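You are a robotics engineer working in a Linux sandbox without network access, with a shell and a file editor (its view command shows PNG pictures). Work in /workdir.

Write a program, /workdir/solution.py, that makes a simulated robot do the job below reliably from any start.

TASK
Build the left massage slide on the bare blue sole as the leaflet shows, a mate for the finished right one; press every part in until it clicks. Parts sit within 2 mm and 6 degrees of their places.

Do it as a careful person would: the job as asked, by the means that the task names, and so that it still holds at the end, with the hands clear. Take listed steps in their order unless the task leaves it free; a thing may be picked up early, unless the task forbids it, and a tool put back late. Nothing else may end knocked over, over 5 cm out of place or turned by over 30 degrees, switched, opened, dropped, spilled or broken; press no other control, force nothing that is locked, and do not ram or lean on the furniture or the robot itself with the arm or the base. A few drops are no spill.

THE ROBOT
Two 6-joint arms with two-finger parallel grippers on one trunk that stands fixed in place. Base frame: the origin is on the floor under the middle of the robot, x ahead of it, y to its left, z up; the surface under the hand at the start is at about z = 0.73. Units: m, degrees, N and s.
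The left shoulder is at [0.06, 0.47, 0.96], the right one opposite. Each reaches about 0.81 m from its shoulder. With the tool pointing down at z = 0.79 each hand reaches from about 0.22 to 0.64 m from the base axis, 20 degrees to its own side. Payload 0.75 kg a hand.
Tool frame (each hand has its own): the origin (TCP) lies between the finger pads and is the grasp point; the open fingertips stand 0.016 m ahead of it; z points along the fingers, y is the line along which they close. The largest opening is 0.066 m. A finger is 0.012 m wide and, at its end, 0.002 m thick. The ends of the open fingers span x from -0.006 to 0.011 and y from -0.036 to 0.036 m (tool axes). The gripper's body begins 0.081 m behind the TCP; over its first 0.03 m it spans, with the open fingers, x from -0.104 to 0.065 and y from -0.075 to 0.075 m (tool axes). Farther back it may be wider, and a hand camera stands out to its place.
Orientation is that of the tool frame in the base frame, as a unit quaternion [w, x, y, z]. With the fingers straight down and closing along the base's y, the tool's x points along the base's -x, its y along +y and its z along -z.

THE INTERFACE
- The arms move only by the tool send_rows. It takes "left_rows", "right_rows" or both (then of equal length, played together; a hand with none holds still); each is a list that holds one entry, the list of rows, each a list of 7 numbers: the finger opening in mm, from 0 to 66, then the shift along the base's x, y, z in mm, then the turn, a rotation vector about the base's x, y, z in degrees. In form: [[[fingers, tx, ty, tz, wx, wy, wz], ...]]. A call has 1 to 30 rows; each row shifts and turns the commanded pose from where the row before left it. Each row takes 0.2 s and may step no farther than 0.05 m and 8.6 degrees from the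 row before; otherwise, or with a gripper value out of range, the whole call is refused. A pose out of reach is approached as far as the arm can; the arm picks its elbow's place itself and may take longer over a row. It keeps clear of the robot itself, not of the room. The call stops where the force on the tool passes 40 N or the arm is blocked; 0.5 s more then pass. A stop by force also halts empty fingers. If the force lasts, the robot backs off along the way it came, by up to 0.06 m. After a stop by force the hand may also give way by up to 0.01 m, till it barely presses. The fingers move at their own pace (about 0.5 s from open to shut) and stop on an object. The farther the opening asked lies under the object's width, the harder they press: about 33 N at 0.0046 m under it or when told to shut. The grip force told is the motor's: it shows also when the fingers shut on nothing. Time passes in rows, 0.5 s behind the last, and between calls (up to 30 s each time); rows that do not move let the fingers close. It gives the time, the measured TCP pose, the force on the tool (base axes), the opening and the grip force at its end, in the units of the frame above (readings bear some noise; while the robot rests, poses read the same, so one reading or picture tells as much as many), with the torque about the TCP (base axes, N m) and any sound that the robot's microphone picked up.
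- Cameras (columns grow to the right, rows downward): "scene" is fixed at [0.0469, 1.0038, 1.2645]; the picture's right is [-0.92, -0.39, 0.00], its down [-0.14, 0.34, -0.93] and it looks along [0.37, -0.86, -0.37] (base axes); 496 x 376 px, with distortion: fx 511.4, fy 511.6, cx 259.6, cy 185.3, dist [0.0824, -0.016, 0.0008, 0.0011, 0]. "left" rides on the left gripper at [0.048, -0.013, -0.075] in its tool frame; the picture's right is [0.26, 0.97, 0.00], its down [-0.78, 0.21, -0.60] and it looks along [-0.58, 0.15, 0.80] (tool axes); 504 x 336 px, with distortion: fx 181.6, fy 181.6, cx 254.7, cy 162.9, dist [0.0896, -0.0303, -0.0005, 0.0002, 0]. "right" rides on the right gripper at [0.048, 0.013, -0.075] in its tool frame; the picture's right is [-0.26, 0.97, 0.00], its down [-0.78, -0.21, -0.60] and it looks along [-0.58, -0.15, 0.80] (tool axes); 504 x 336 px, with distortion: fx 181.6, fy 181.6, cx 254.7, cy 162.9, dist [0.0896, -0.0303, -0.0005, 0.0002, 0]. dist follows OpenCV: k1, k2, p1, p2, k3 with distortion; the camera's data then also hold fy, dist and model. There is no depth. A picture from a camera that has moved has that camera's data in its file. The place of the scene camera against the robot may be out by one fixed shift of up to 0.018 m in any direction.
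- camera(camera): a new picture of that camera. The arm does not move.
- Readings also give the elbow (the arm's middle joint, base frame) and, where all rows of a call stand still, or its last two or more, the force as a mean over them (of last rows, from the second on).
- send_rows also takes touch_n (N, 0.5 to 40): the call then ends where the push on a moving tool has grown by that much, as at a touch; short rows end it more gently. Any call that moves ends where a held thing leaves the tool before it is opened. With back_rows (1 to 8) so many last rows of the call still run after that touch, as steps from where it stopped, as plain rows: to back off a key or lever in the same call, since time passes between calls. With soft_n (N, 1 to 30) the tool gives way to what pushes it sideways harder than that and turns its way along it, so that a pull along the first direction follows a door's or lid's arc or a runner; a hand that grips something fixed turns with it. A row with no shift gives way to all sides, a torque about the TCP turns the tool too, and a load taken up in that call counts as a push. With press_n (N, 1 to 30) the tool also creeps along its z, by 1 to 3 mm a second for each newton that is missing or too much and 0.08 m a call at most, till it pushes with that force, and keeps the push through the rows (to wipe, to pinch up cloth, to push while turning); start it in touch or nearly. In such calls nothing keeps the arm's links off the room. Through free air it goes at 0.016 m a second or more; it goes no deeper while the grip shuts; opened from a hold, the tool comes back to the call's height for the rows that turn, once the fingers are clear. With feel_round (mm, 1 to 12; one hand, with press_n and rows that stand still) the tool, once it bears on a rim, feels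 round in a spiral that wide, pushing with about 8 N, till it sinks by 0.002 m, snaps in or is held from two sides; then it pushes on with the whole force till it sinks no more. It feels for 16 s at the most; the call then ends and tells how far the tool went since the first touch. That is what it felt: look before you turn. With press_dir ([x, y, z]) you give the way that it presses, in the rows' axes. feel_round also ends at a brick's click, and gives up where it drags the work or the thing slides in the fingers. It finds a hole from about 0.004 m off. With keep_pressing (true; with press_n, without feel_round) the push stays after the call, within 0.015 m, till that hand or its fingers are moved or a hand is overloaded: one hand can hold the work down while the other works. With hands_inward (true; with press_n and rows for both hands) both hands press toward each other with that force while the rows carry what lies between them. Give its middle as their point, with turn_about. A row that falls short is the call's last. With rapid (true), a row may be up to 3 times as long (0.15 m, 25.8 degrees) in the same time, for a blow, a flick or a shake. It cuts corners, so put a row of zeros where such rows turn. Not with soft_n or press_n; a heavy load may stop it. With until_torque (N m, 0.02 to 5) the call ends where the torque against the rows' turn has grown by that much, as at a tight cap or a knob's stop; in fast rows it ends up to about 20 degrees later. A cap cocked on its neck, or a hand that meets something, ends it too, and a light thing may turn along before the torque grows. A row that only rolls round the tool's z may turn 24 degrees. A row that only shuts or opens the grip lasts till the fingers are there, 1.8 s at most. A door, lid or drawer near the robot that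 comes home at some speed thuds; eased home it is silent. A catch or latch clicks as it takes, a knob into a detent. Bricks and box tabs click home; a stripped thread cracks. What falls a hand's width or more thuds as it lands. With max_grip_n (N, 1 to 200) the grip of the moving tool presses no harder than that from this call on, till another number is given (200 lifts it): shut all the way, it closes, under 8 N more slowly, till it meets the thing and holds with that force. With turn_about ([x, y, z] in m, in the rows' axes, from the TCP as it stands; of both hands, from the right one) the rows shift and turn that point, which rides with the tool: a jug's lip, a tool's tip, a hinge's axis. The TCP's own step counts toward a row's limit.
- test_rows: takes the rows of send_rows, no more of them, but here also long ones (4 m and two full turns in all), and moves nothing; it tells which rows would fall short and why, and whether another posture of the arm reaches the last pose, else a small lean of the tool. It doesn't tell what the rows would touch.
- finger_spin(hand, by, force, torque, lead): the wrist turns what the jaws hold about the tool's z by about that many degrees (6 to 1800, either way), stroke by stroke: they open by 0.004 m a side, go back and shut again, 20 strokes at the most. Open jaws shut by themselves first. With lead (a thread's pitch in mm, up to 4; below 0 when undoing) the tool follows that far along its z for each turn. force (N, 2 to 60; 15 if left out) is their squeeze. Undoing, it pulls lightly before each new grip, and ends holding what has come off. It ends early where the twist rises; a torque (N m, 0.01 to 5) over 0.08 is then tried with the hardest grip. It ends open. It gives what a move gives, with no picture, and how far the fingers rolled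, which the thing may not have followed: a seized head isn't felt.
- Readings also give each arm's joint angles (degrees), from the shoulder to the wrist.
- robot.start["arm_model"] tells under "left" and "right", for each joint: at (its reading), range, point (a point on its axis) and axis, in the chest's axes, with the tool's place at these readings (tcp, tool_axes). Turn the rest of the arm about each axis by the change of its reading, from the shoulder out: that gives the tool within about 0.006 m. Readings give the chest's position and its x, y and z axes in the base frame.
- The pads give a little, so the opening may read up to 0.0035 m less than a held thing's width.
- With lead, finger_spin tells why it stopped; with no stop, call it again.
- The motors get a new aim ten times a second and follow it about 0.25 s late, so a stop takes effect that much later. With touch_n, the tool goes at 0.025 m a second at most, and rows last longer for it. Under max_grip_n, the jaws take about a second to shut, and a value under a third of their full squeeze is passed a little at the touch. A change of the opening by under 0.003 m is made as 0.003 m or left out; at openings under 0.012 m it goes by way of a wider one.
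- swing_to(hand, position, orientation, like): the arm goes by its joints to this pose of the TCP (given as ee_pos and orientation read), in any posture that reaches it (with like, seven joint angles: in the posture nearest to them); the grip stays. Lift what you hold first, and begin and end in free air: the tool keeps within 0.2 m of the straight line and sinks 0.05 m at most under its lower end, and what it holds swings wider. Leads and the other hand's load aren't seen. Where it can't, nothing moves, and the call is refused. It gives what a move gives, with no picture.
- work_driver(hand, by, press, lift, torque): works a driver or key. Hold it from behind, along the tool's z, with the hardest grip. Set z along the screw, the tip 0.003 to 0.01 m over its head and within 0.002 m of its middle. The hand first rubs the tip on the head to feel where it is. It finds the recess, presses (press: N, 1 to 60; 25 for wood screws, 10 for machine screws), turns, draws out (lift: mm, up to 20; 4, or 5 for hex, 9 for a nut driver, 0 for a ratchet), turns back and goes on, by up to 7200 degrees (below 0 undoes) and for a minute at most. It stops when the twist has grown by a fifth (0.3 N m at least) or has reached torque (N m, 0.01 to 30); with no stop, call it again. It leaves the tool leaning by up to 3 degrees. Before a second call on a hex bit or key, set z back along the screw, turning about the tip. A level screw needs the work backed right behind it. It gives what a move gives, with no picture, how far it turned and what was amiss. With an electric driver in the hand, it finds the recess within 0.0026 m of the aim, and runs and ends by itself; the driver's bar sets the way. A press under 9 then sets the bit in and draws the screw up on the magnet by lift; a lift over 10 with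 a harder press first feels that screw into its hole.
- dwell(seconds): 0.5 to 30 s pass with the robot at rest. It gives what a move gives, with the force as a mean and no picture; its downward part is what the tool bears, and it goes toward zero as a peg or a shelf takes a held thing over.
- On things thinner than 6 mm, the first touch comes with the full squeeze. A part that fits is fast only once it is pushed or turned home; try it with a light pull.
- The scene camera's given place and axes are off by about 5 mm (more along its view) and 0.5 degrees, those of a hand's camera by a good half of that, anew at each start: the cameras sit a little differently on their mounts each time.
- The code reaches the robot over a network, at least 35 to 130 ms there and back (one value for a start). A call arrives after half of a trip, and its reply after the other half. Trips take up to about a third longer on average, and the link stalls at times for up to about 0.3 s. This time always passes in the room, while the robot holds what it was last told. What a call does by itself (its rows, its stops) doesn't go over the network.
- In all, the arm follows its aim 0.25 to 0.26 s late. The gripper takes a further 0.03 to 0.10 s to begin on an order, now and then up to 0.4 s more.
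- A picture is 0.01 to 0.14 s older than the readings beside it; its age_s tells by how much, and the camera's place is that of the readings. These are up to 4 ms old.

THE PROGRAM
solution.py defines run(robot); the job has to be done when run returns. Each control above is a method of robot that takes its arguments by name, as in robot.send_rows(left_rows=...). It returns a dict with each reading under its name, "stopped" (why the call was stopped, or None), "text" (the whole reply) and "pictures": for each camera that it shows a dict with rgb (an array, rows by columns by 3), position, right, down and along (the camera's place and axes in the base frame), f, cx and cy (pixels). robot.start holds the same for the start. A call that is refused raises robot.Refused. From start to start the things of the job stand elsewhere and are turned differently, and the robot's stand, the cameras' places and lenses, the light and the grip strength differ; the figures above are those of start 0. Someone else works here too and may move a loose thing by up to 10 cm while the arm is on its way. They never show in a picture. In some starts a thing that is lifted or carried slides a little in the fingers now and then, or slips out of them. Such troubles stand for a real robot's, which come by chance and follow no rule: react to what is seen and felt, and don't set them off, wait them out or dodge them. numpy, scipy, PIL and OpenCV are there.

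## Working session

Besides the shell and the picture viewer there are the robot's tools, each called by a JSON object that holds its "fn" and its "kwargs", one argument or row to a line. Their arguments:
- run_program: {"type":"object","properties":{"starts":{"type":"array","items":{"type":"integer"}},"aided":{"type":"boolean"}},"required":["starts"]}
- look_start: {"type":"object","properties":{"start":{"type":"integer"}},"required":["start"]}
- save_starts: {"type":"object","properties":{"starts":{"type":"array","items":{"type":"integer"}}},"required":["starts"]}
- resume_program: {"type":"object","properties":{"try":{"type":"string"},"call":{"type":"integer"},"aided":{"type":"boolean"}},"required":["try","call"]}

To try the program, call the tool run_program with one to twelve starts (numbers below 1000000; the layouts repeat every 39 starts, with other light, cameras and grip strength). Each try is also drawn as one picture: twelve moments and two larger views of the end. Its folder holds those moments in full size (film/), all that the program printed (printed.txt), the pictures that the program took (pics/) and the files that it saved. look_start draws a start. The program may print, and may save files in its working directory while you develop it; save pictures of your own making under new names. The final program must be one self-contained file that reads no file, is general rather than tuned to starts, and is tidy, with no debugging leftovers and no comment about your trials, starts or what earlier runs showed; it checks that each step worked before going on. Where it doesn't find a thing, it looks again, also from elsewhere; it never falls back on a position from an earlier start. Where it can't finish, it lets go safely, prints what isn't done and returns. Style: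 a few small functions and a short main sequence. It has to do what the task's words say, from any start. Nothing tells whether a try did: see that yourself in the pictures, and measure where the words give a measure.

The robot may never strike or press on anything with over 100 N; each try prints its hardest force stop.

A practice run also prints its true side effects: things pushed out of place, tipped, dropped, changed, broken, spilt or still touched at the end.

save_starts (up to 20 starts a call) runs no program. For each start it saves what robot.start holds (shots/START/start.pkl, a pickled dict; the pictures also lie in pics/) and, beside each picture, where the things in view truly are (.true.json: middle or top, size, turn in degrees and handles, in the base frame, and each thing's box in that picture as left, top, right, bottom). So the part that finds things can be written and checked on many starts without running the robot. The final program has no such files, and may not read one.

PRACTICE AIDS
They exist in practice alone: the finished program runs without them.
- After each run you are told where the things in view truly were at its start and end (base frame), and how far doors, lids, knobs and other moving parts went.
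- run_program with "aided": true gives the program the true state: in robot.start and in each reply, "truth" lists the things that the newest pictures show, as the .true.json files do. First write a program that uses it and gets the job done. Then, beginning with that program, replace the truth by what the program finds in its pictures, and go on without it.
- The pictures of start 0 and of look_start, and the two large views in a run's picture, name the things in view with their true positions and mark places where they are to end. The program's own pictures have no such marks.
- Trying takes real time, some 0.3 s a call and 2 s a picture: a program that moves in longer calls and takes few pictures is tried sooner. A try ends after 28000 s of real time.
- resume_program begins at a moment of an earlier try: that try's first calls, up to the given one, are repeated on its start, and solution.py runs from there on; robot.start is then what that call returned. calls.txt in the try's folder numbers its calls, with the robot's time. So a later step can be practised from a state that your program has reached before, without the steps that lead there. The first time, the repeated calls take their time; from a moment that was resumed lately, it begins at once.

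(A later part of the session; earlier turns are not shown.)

View /workdir/v/m_scene1.png

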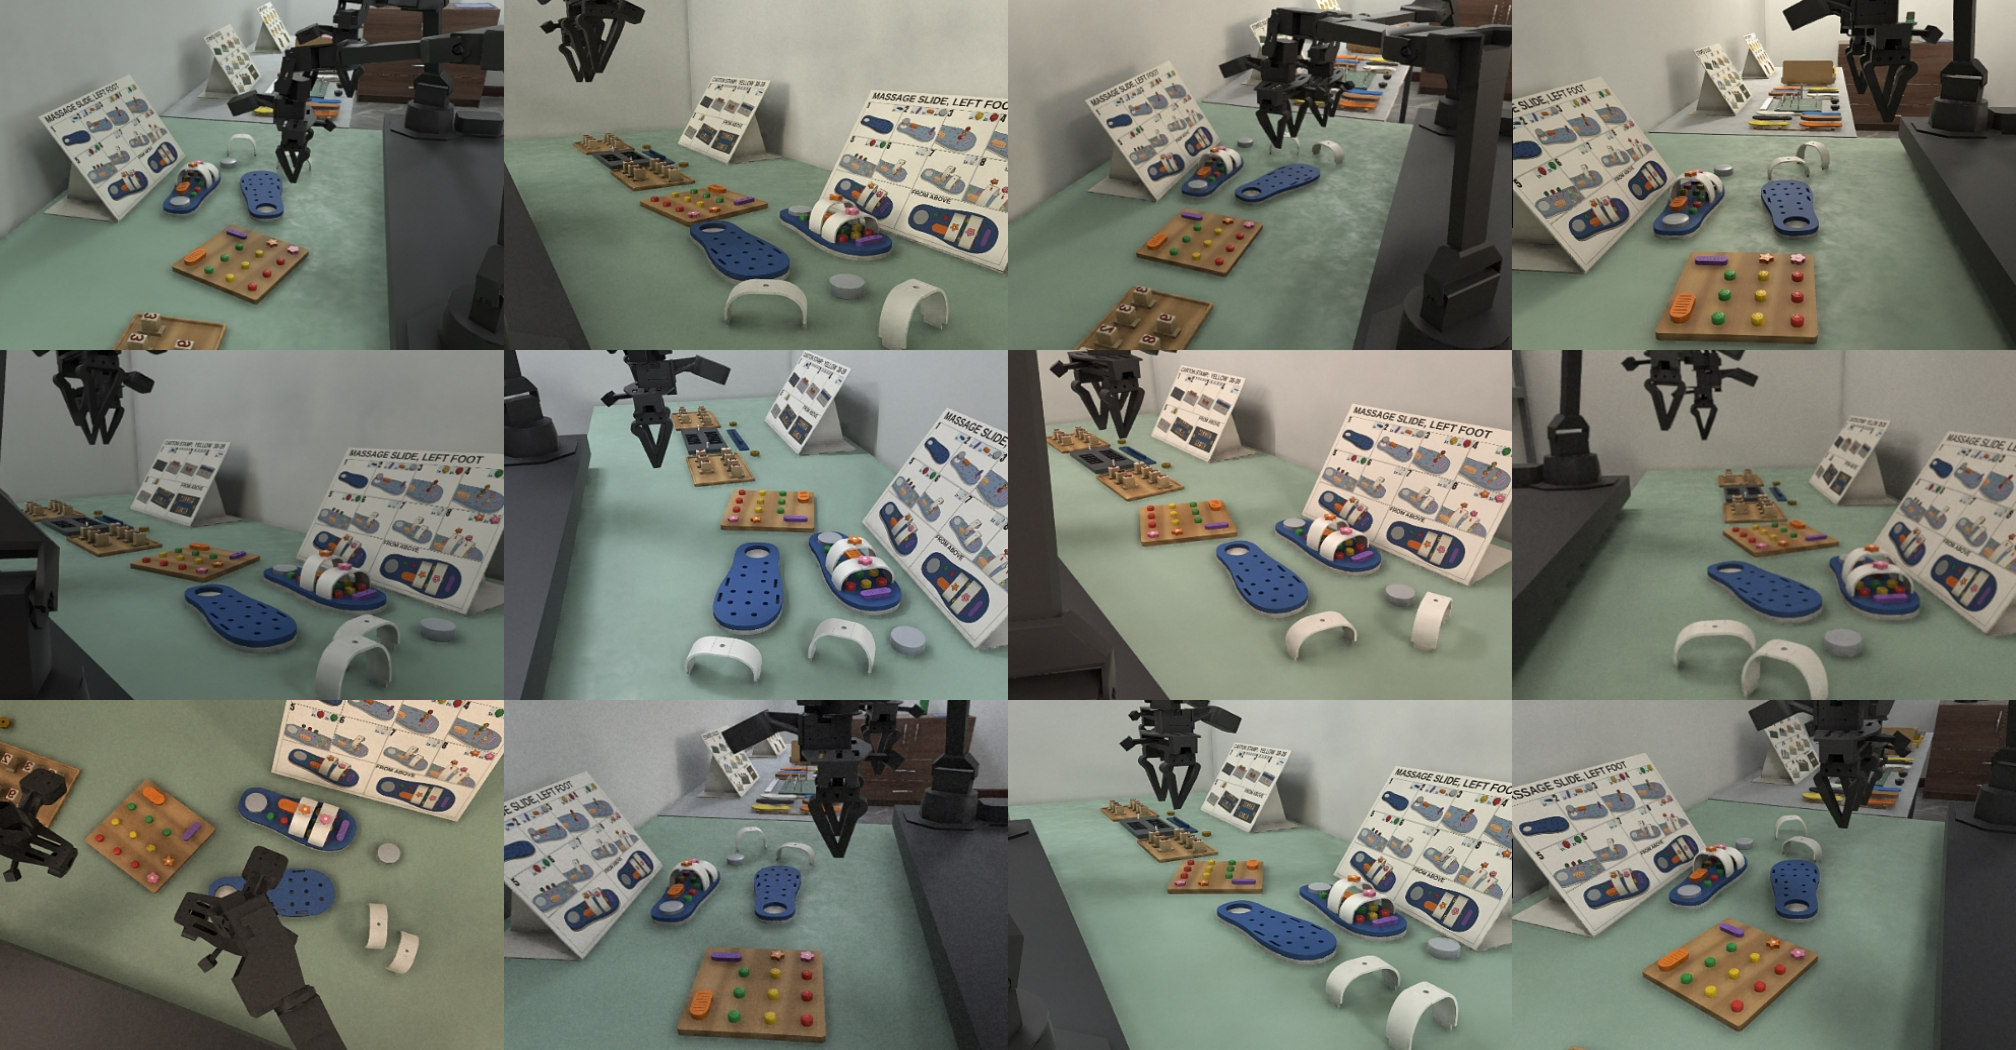

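View /workdir/v/a.png

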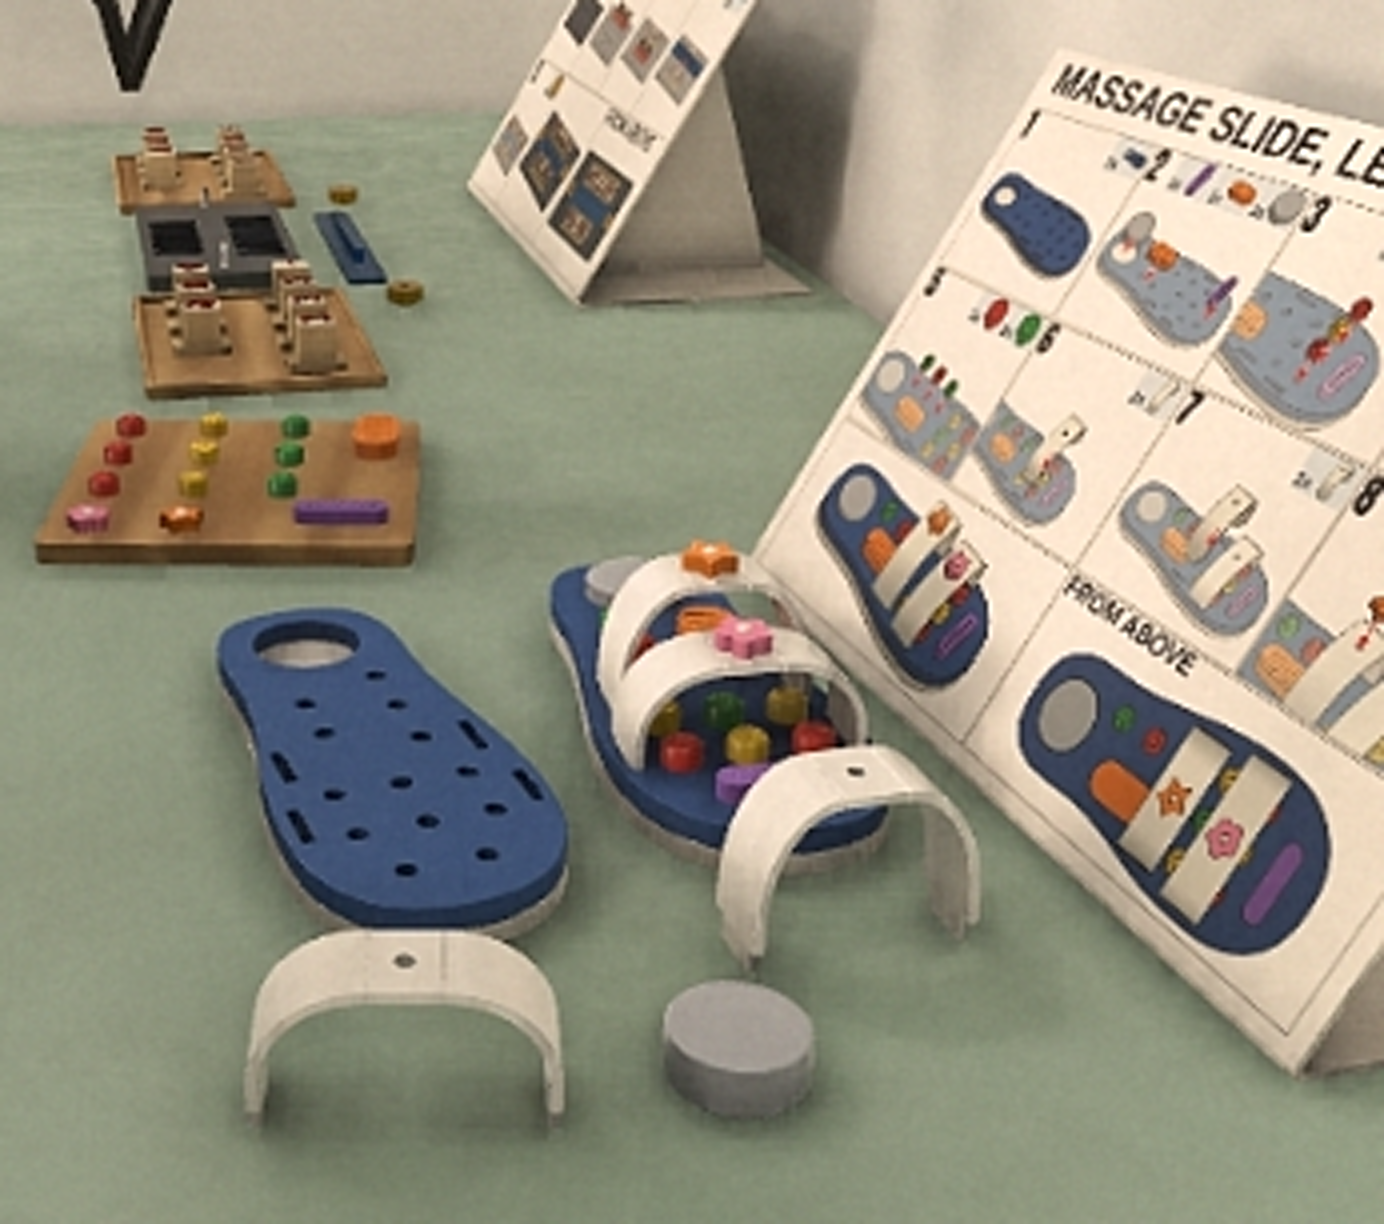

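View /workdir/v/b.png

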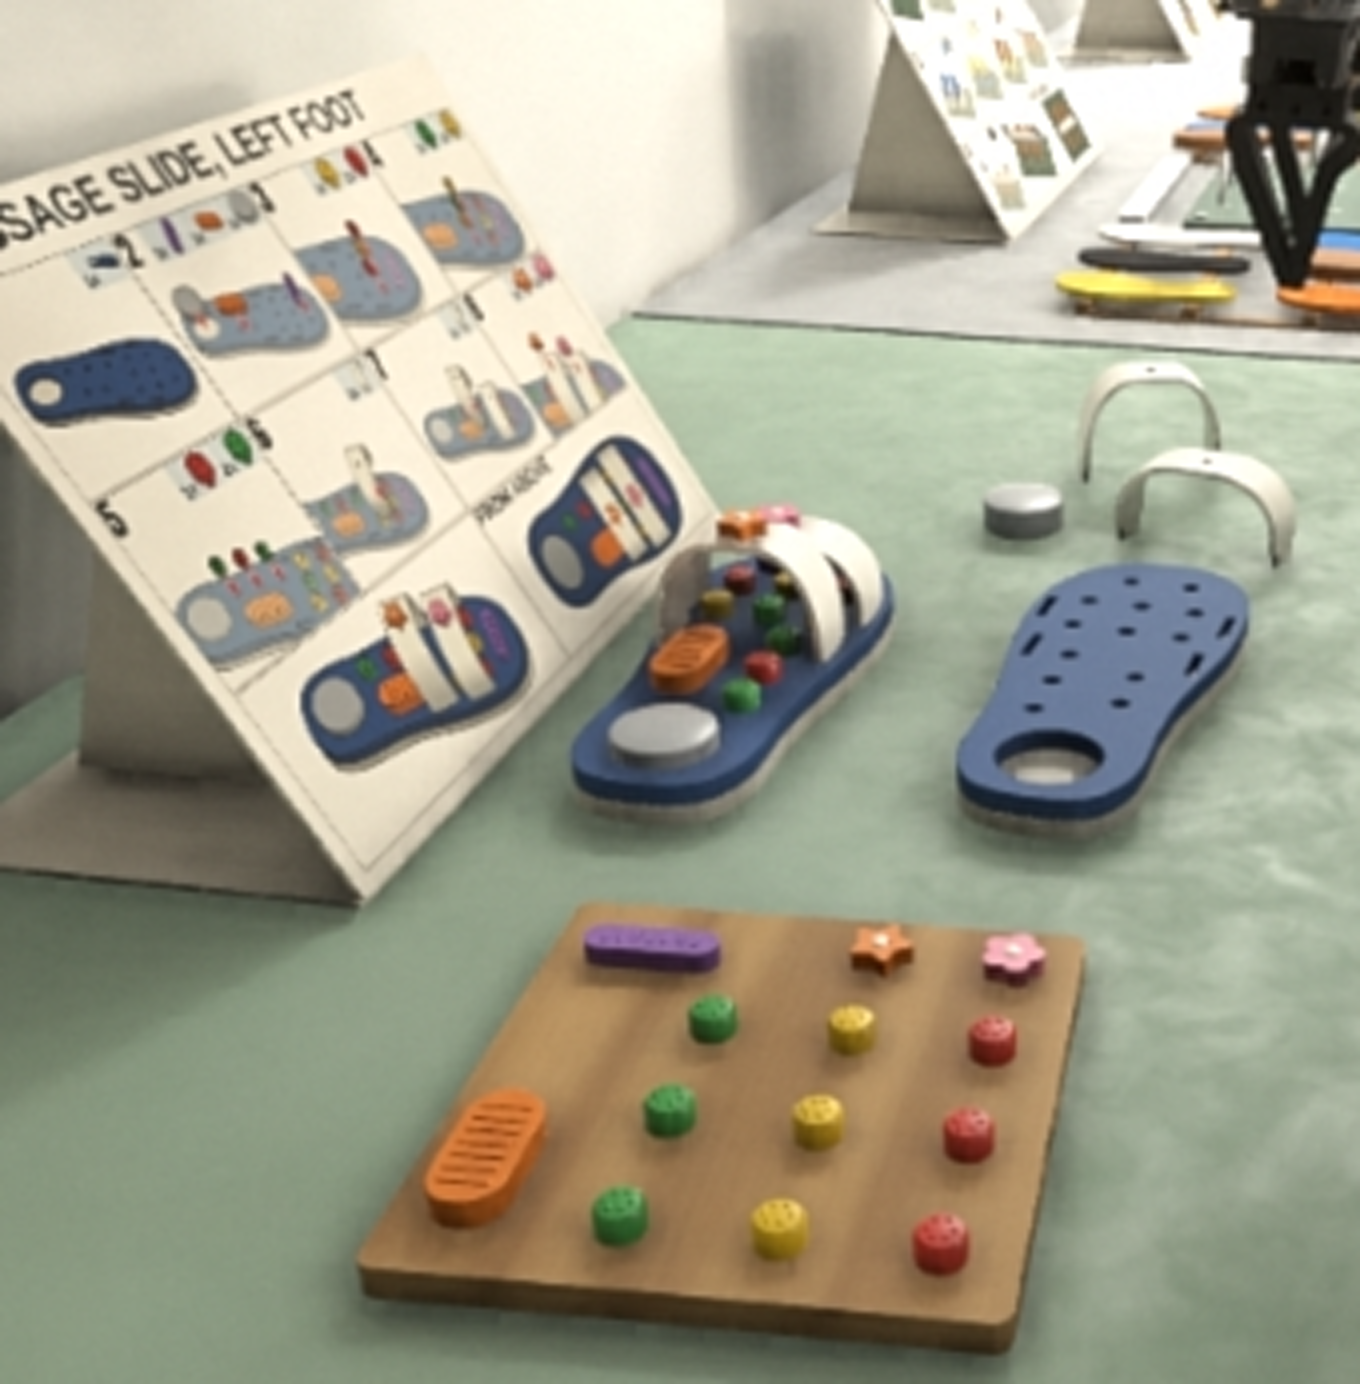

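```bash
cd /workdir; cat > solution.py <<'E'
import numpy as np, time, pickle
from scipy.spatial.transform import Rotation as Rot
DOWN=np.diag([-1.,1,-1])
def pose(r,h):
    q=r[h+'_orientation']
    return np.array(r[h+'_ee_pos']), Rot.from_quat([q[1],q[2],q[3],q[0]]).as_matrix()
def ori(yaw,tilt):
    return Rot.from_euler('z',yaw,degrees=True).as_matrix()@Rot.from_euler('y',-tilt,degrees=True).as_matrix()@DOWN
def run(robot):
    last=robot.start
    cmd={h:pose(last,h) for h in ('left','right')}
    log=[]
    def move(h,p,R,g=66,**kw):
        p0,R0=cmd[h]
        d=(np.array(p)-p0)*1000; w=Rot.from_matrix(R@R0.T).as_rotvec(degrees=True)
        n=int(max(1,np.ceil(np.linalg.norm(d)/30),np.ceil(np.linalg.norm(w)/7)))
        t=time.time()
        r=robot.send_rows(**{h+'_rows':[[[g,*(d/n),*(w/n)]]*n]},**kw)
        cmd[h]=(np.array(p,float),R)
        pp,RR=pose(r,h)
        print('move',h,p,'err',np.round((pp-p)*1000,1),np.round(Rot.from_matrix(RR@R.T).as_rotvec(degrees=True),1),r['stopped'],list(r['pictures']),round(time.time()-t,2))
        return r
    def pic(h):
        t=time.time(); r=robot.camera(camera=h); print('pic',round(time.time()-t,2)); log.append(r); return r
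    r=move('right',[0.42,-0.11,0.90],ori(0,0)); print(r['text']); print(list(r.keys()))
    r=pic('right'); print(r['text']); print(r.get('truth'))
    move('right',[0.44,-0.11,0.86],ori(0,-20)); pic('right')
    move('right',[0.45,-0.14,0.80],ori(0,0)); pic('right')
    move('right',[0.45,-0.14,0.95],ori(0,0))
    move('right',[0.62,-0.14,0.95],ori(0,25)); pic('right')
    move('right',[0.66,-0.16,0.96],ori(0,35)); pic('right')
    move('right',[0.50,-0.35,0.92],ori(0,0)); pic('right')
    move('right',[0.48,-0.36,0.84],ori(0,0)); pic('right')
    move('left',[0.52,0.22,0.88],ori(0,0)); pic('left')
    move('left',[0.53,0.22,0.80],ori(0,0)); pic('left')
    move('left',[0.58,0.20,0.79],ori(0,20),g=25); pic('left')
    pic('scene')
    print(robot.test_rows(left_rows=[[[25,-100,-350,50,0,0,0]]])['text'])
    pickle.dump(log,open('log.pkl','wb'))
E
```

```text
(no output)
```

{"fn": "run_program", "kwargs": {
  "starts": [0],
  "aided": true
}}

```text
start 0: the program ran to its end; ended at 19 s after 23 calls; force stops 0; side effects: none; picture: runs/004_start0/film.png
truly, at the start (base frame, m): bare blue sole middle [0.451, -0.105, 0.74], turned 177.0 degrees; heel cushion middle [0.657, -0.356, 0.74], turned 167.0 degrees; arch pad middle [0.683, 0.246, 0.743], turned 173.0 degrees; toe ridge middle [0.655, 0.129, 0.742], turned 173.0 degrees; red massage stud middle [0.536, 0.283, 0.743], turned 173.0 degrees; yellow massage stud middle [0.586, 0.278, 0.743], turned 173.0 degrees; red massage stud middle [0.531, 0.234, 0.743], turned 173.0 degrees; yellow massage stud middle [0.58, 0.228, 0.743], turned 173.0 degrees; green massage stud middle [0.636, 0.272, 0.743], turned 173.0 degrees; yellow massage stud middle [0.575, 0.178, 0.743], turned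 173.0 degrees; green massage stud middle [0.63, 0.222, 0.743], turned 173.0 degrees; red massage stud middle [0.525, 0.184, 0.743], turned 173.0 degrees; green massage stud middle [0.624, 0.173, 0.743], turned 173.0 degrees; low slide strap middle [0.42, -0.356, 0.756], turned -169.0 degrees; tall slide strap middle [0.558, -0.387, 0.764], turned -178.0 degrees; flower charm middle [0.519, 0.134, 0.742], turned 173.0 degrees
truly, at the end (base frame, m): bare blue sole middle [0.451, -0.105, 0.74], turned 177.0 degrees; heel cushion middle [0.657, -0.356, 0.74], turned 167.0 degrees; arch pad middle [0.683, 0.246, 0.743], turned 173.0 degrees; toe ridge middle [0.655, 0.129, 0.742], turned 173.0 degrees; red massage stud middle [0.536, 0.283, 0.743], turned 173.0 degrees; yellow massage stud middle [0.586, 0.278, 0.743], turned 173.0 degrees; red massage stud middle [0.531, 0.234, 0.743], turned 173.0 degrees; yellow massage stud middle [0.58, 0.228, 0.743], turned 173.0 degrees; green massage stud middle [0.636, 0.272, 0.743], turned 173.0 degrees; yellow massage stud middle [0.575, 0.178, 0.743], turned 173.0 degrees; green massage stud middle [0.63, 0.222, 0.743], turned 173.0 degrees; red massage stud middle [0.525, 0.184, 0.743], turned 173.0 degrees; green massage stud middle [0.624, 0.173, 0.743], turned 173.0 degrees; low slide strap middle [0.42, -0.356, 0.756], turned -169.0 degrees; tall slide strap middle [0.558, -0.387, 0.764], turned -178.0 degrees; flower charm middle [0.519, 0.134, 0.742], turned 173.0 degrees
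43], 'size': [0.017, 0.017, 0.02], 'yaw': 173.0, 'tilt': 0, 'foot_top_z': [0.733, 0.753]}, {'name': 'yellow massage stud', 'centre': [0.58, 0.228, 0.743], 'size': [0.017, 0.017, 0.02], 'yaw': 173.0, 'tilt': 0, 'foot_top_z': [0.733, 0.753]}, {'name': 'green massage stud', 'centre': [0.636, 0.272, 0.743], 'size': [0.017, 0.017, 0.02], 'yaw': 173.0, 'tilt': 0, 'foot_top_z': [0.733, 0.753]}, {'name': 'yellow massage stud', 'centre': [0.575, 0.178, 0.743], 'size': [0.017, 0.017, 0.02], 'yaw': 173.0, 'tilt': 0, 'foot_top_z': [0.733, 0.753]}, {'name': 'green massage stud', 'centre': [0.63, 0.222, 0.743], 'size': [0.017, 0.017, 0.02], 'yaw': 173.0, 'tilt': 0, 'foot_top_z': [0.733, 0.753]}, {'name': 'red massage stud', 'centre': [0.525, 0.184, 0.743], 'size': [0.017, 0.017, 0.02], 'yaw': 173.0, 'tilt': 0, 'foot_top_z': [0.733, 0.753]}, {'name': 'green massage stud', 'centre': [0.624, 0.173, 0.743], 'size': [0.017, 0.017, 0.02], 'yaw': 173.0, 'tilt': 0, 'foot_top_z': [0.733, 0.753]}, {'name': 'low slide strap', 'centre': [0.42, -0.356, 0.756], 'size': [0.098, 0.034, 0.053], 'yaw': -169.0, 'tilt': 0, 'foot_top_z': [0.73, 0.783]}, {'name': 'tall slide strap', 'centre': [0.558, -0.387, 0.764], 'size': [0.086, 0.034, 0.068], 'yaw': -178.0, 'tilt': 0, 'foot_top_z': [0.73, 0.798]}, {'name': 'flower charm', 'centre': [0.519, 0.134, 0.742], 'size': [0.023, 0.023, 0.015], 'yaw': 173.0, 'tilt': 0, 'foot_top_z': [0.735, 0.75]}]
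move right [0.44, -0.11, 0.86] err [-1.8 -1.9  0.5] [-0.1 -0.3 -0.3] None [] 0.75
pic 0.79
move right [0.45, -0.14, 0.8] err [-4.4 -3.2 -9.2] [-0.3  1.4 -0.1] None [] 0.98
pic 0.88
move right [0.45, -0.14, 0.95] err [ -2.2  -1.1 -14.2] [-0.6  1.4  0.2] None [] 1.37
move right [0.62, -0.14, 0.95] err [-2.  -0.3 -3.6] [0.2 0.8 0.3] None [] 2.12
pic 1.04
move right [0.66, -0.16, 0.96] err [ -1.5  -1.  -21.8] [-0.6  2.1  0.5] None [] 0.93
pic 0.89
move right [0.5, -0.35, 0.92] err [ 1.2  0.5 -5.1] [ 0.3  0.8 -0.1] None [] 1.47
pic 1.84
move right [0.48, -0.36, 0.84] err [-1.1  1.7  6.7] [ 0.8 -0.2  0. ] None [] 1.07
pic 0.91
move left [0.52, 0.22, 0.88] err [-3.   2.3 -1.2] [0.2 0.5 0.2] None [] 1.79
pic 1.27
move left [0.53, 0.22, 0.8] err [-2.3  0.1  3.1] [-0.2 -0.2  0.2] None [] 0.92
pic 1.24
move left [0.58, 0.2, 0.79] err [-1.7  1.9  2. ] [-0.4  0.2  0.4] None [] 1.07
pic 0.92
pic 0.78
left hand would fall short: row 1 (row 1: joint 2 at its end (1 is at the shoulder); short by 0.169 m and 0.0 degrees; no clear posture reaches the last pose from here)
```

```bash
cd /workdir; ls -R runs/004_start0 | head -80; head -c 3500 runs/004_start0/printed.txt; cat runs/004_start0/calls.txt
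```

```text
runs/004_start0:
calls.txt
film
film.png
log.pkl
pics
printed.txt
solution.py

runs/004_start0/film:
00_0s.png
01_0s.png
02_6s.png
03_6s.png
04_12s.png
05_12s.png
06_17s.png
07_17s.png
08_19s.png
09_19s.png
10_19s.png
11_19s.png

runs/004_start0/pics:
000_left.json
000_left.png
000_right.json
000_right.png
000_scene.json
000_scene.png
002_right.json
002_right.png
004_right.json
004_right.png
006_right.json
006_right.png
010_right.json
010_right.png
012_right.json
012_right.png
015_right.json
015_right.png
017_right.json
017_right.png
019_left.json
019_left.png
022_left.json
022_left.png
024_left.json
024_left.png
025_scene.json
025_scene.png
move right [0.42, -0.11, 0.9] err [-3.2 -2.6  0.8] [-0.3  0.3  0. ] None [] 1.41
time: 1.7
left_ee_pos: [0.3502, 0.228, 1.0601]
left_orientation: [-0.005, 0.001, 1.0, 0.005]
left_contact_force: [2.1, -2.1, 1.8]
left_wrist_torque: [0.13, 0.09, 0.02]
left_finger_gap: 0.066
left_finger_force: 0.1
left_joint angles: [39.8, 4.1, 0.0, 85.0, 0.0, 91.8, 39.6]
left_elbow: [0.1219, 0.4181, 1.2549]
right_ee_pos: [0.4168, -0.1126, 0.9008]
right_orientation: [-0.003, 0.0, 1.0, -0.003]
right_contact_force: [-5.1, -5.7, 1.3]
right_wrist_torque: [-0.17, 0.08, -0.02]
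right_finger_gap: 0.066
right_finger_force: 0.1
right_joint angles: [45.1, 33.8, 0.0, 70.9, 0.0, 75.8, 45.0]
right_elbow: [0.213, -0.3168, 1.176]
right joints allow a turn about the tool's z of: [130.0, -220.0]
chest position: [0.0, -0.0, 0.96]
chest axes: [[1.0, 0.0, 0.0], [0.0, 1.0, 0.0], [0.0, 0.0, 1.0]]
['stopped', 'text', 'time', 'left_ee_pos', 'left_orientation', 'left_contact_force', 'left_wrist_torque', 'left_finger_gap', 'left_finger_force', 'left_joint angles', 'left_elbow', 'right_ee_pos', 'right_orientation', 'right_contact_force', 'right_wrist_torque', 'right_finger_gap', 'right_finger_force', 'right_joint angles', 'right_elbow', "right joints allow a turn about the tool's z of", 'chest position', 'chest axes', 'truth', 'pictures']
pic 0.94
taken
[{'name': 'bare blue sole', 'centre': [0.451, -0.105, 0.74], 'size': [0.11, 0.262, 0.02], 'yaw': 177.0, 'tilt': 0, 'foot_top_z': [0.73, 0.75]}, {'name': 'heel cushion', 'centre': [0.657, -0.356, 0.74], 'size': [0.048, 0.048, 0.02], 'yaw': 167.0, 'tilt': 0, 'foot_top_z': [0.73, 0.75]}, {'name': 'arch pad', 'centre': [0.683, 0.246, 0.743], 'size': [0.026, 0.054, 0.021], 'yaw': 173.0, 'tilt': 0, 'foot_top_z': [0.733, 0.754]}, {'name': 'toe ridge', 'centre': [0.655, 0.129, 0.742], 'size': [0.052, 0.015, 0.019], 'yaw': 173.0, 'tilt': 0, 'foot_top_z': [0.733, 0.752]}, {'name': 'red massage stud', 'centre': [0.536, 0.283, 0.743], 'size': [0.017, 0.017, 0.02], 'yaw': 173.0, 'tilt': 0, 'foot_top_z': [0.733, 0.753]}, {'name': 'yellow massage stud', 'centre': [0.586, 0.278, 0.743], 'size': [0.017, 0.017, 0.02], 'yaw': 173.0, 'tilt': 0, 'foot_top_z': [0.733, 0.753]}, {'name': 'red massage stud', 'centre': [0.531, 0.234, 0.743], 'size': [0.017, 0.017, 0.02], 'yaw': 173.0, 'tilt': 0, 'foot_top_z': [0.733, 0.753]}, {'name': 'yellow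 massage stud', 'centre': [0.58, 0.228, 0.743], 'size': [0.017, 0.017, 0.02], 'yaw': 173.0, 'tilt': 0, 'foot_top_z': [0.733, 0.753]}, {'name': 'green massage stud', 'centre': [0.636, 0.272, 0.743], 'size': [0.017, 0.017, 0.02], 'yaw': 173.0, 'tilt': 0, 'foot_top_z': [0.733, 0.753]}, {'name': 'yellow massage stud', 'centre': [0.575, 0.178, 0.743], 'size': [0.017, 0.017, 0.02], 'yaw': 173.0, 'tilt': 0, 'foot_top_z': [0.733, 0.753]}, {'name': 'green massage stud', 'centre': [0.63, 0.222, 0.743], 'size': [0.017, 0.017, 0.02], 'yaw': 173.0, 'tilt': 0, 'foot_top_z': [0.733, 0.753]}, {'name': 'red massage stud', 'centre': [0.525, 0.184, 0.743], 'size': [0.017, 0.017, 0.02], 'yaw': 173.0, 'tilt': 0, 'foot_top_z': [0.733, 0.753]}, {'name': 'green massage stud', 'centre': [0.624, 0.173, 0.743], 'size': [0.017, 0.017, 0.02], 'yaw': 173.0, 'tilt': 0, 'foot_top_z': [0.733, 0.753]}, {'name': 'low slide strap', 'centre': [0.42, -0.356, 0.756], 'size': [0.098, 0.034, 0.053], 'yaw': -169.0, 'tilt': 0, 'foot_top_z': [0.73, 0.783]}, {'name': 'tall slide strap', 'centre': [0.558, -0.387, 0.764], 'size': [0.086, 0.034, 0.068], 'yaw': -178.0, 't1 1.7 s send_rows
2 1.8 s camera
3 3.0 s send_rows
4 3.2 s camera
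5 4.4 s send_rows
6 4.5 s camera
7 6.1 s send_rows
8 8.0 s send_rows
9 8.1 s camera
10 9.2 s send_rows
11 9.3 s camera
12 11.7 s send_rows
13 11.9 s camera
14 13.1 s send_rows
15 13.2 s camera
16 15.8 s send_rows
17 15.9 s camera
18 17.1 s send_rows
19 17.2 s camera
20 18.4 s send_rows
21 18.5 s camera
22 18.6 s camera
23 18.8 s test_rows
```

View /workdir/runs/004_start0/film.png

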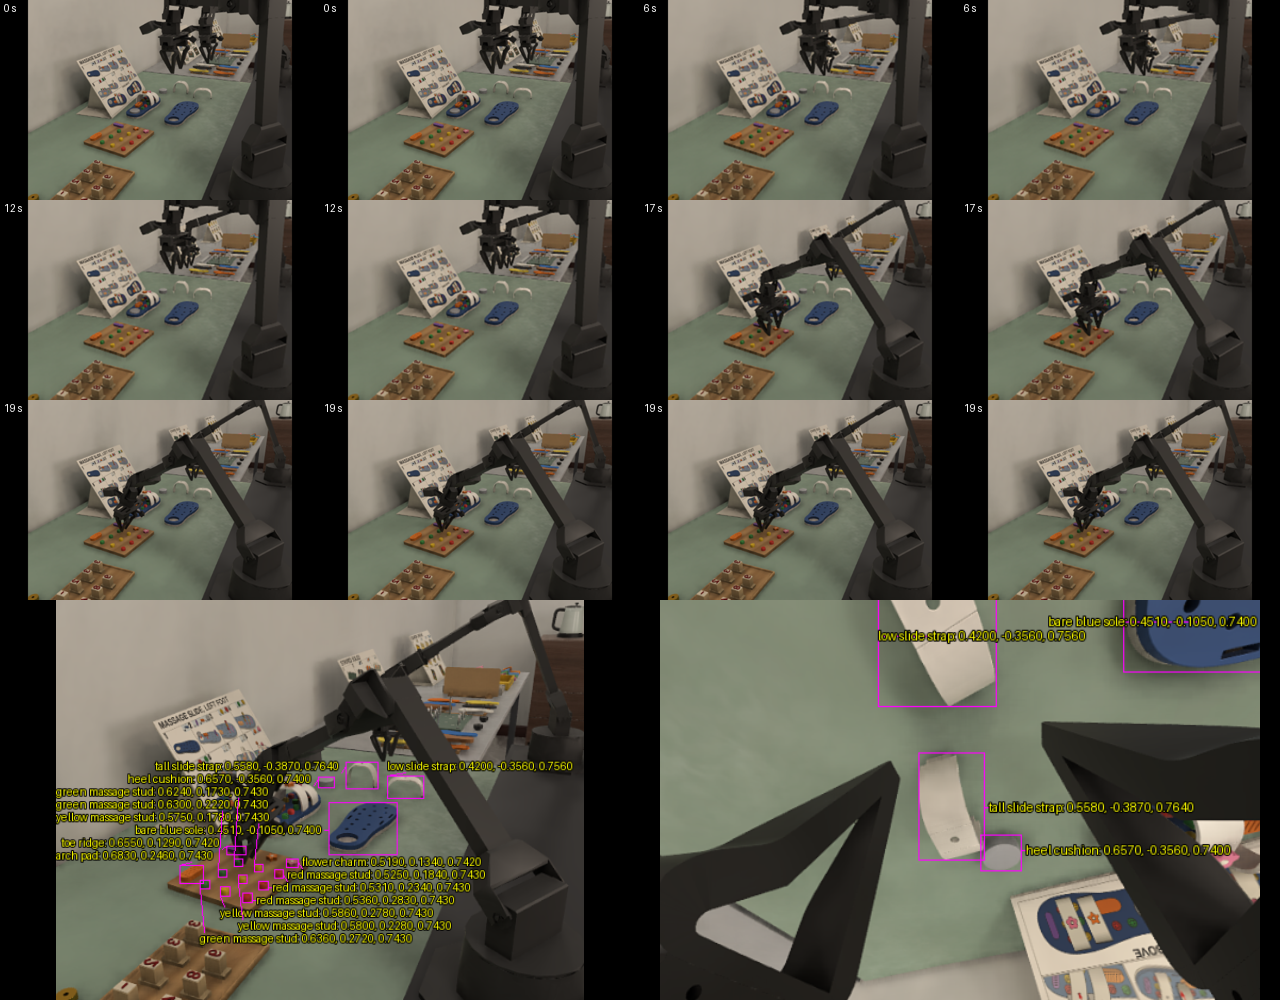

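```bash
cd /workdir; cat > mont.py <<'E'
import sys,cv2,numpy as np,os
def mont(files,cols,s,out='v/m.png',crop=None,rot=False):
    ims=[]
    for f in files:
        im=cv2.imread(f) if isinstance(f,str) else f
        if crop: im=im[crop[1]:crop[3],crop[0]:crop[2]]
        if rot: im=im[::-1,::-1].copy()
        im=cv2.resize(im,None,fx=s,fy=s,interpolation=cv2.INTER_CUBIC)
        if isinstance(f,str): cv2.putText(im,os.path.basename(f),(3,14),0,0.5,(0,255,255),1)
        ims.append(im)
    H=max(i.shape[0] for i in ims);W=max(i.shape[1] for i in ims)
    ims=[cv2.copyMakeBorder(i,0,H-i.shape[0],0,W-i.shape[1],0) for i in ims]
    while len(ims)%cols: ims.append(ims[0]*0)
    cv2.imwrite(out,np.vstack([np.hstack(ims[r:r+cols]) for r in range(0,len(ims),cols)]))
if __name__=='__main__':
    mont(sys.argv[4:],int(sys.argv[1]),float(sys.argv[2]),sys.argv[3])
E
cd runs/004_start0/pics; python3 ../../../mont.py 2 2 ../../../v/a.png 002_right.png 004_right.png 006_right.png 015_right.png; python3 ../../../mont.py 2 2 ../../../v/b.png 017_right.png 019_left.png 022_left.png 024_left.png; cd /workdir; python3 -c "
from mont import *
mont(['runs/004_start0/pics/010_right.png','runs/004_start0/pics/012_right.png'],1,3,'v/c.png',rot=True)"
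```

```text
(no output)
```

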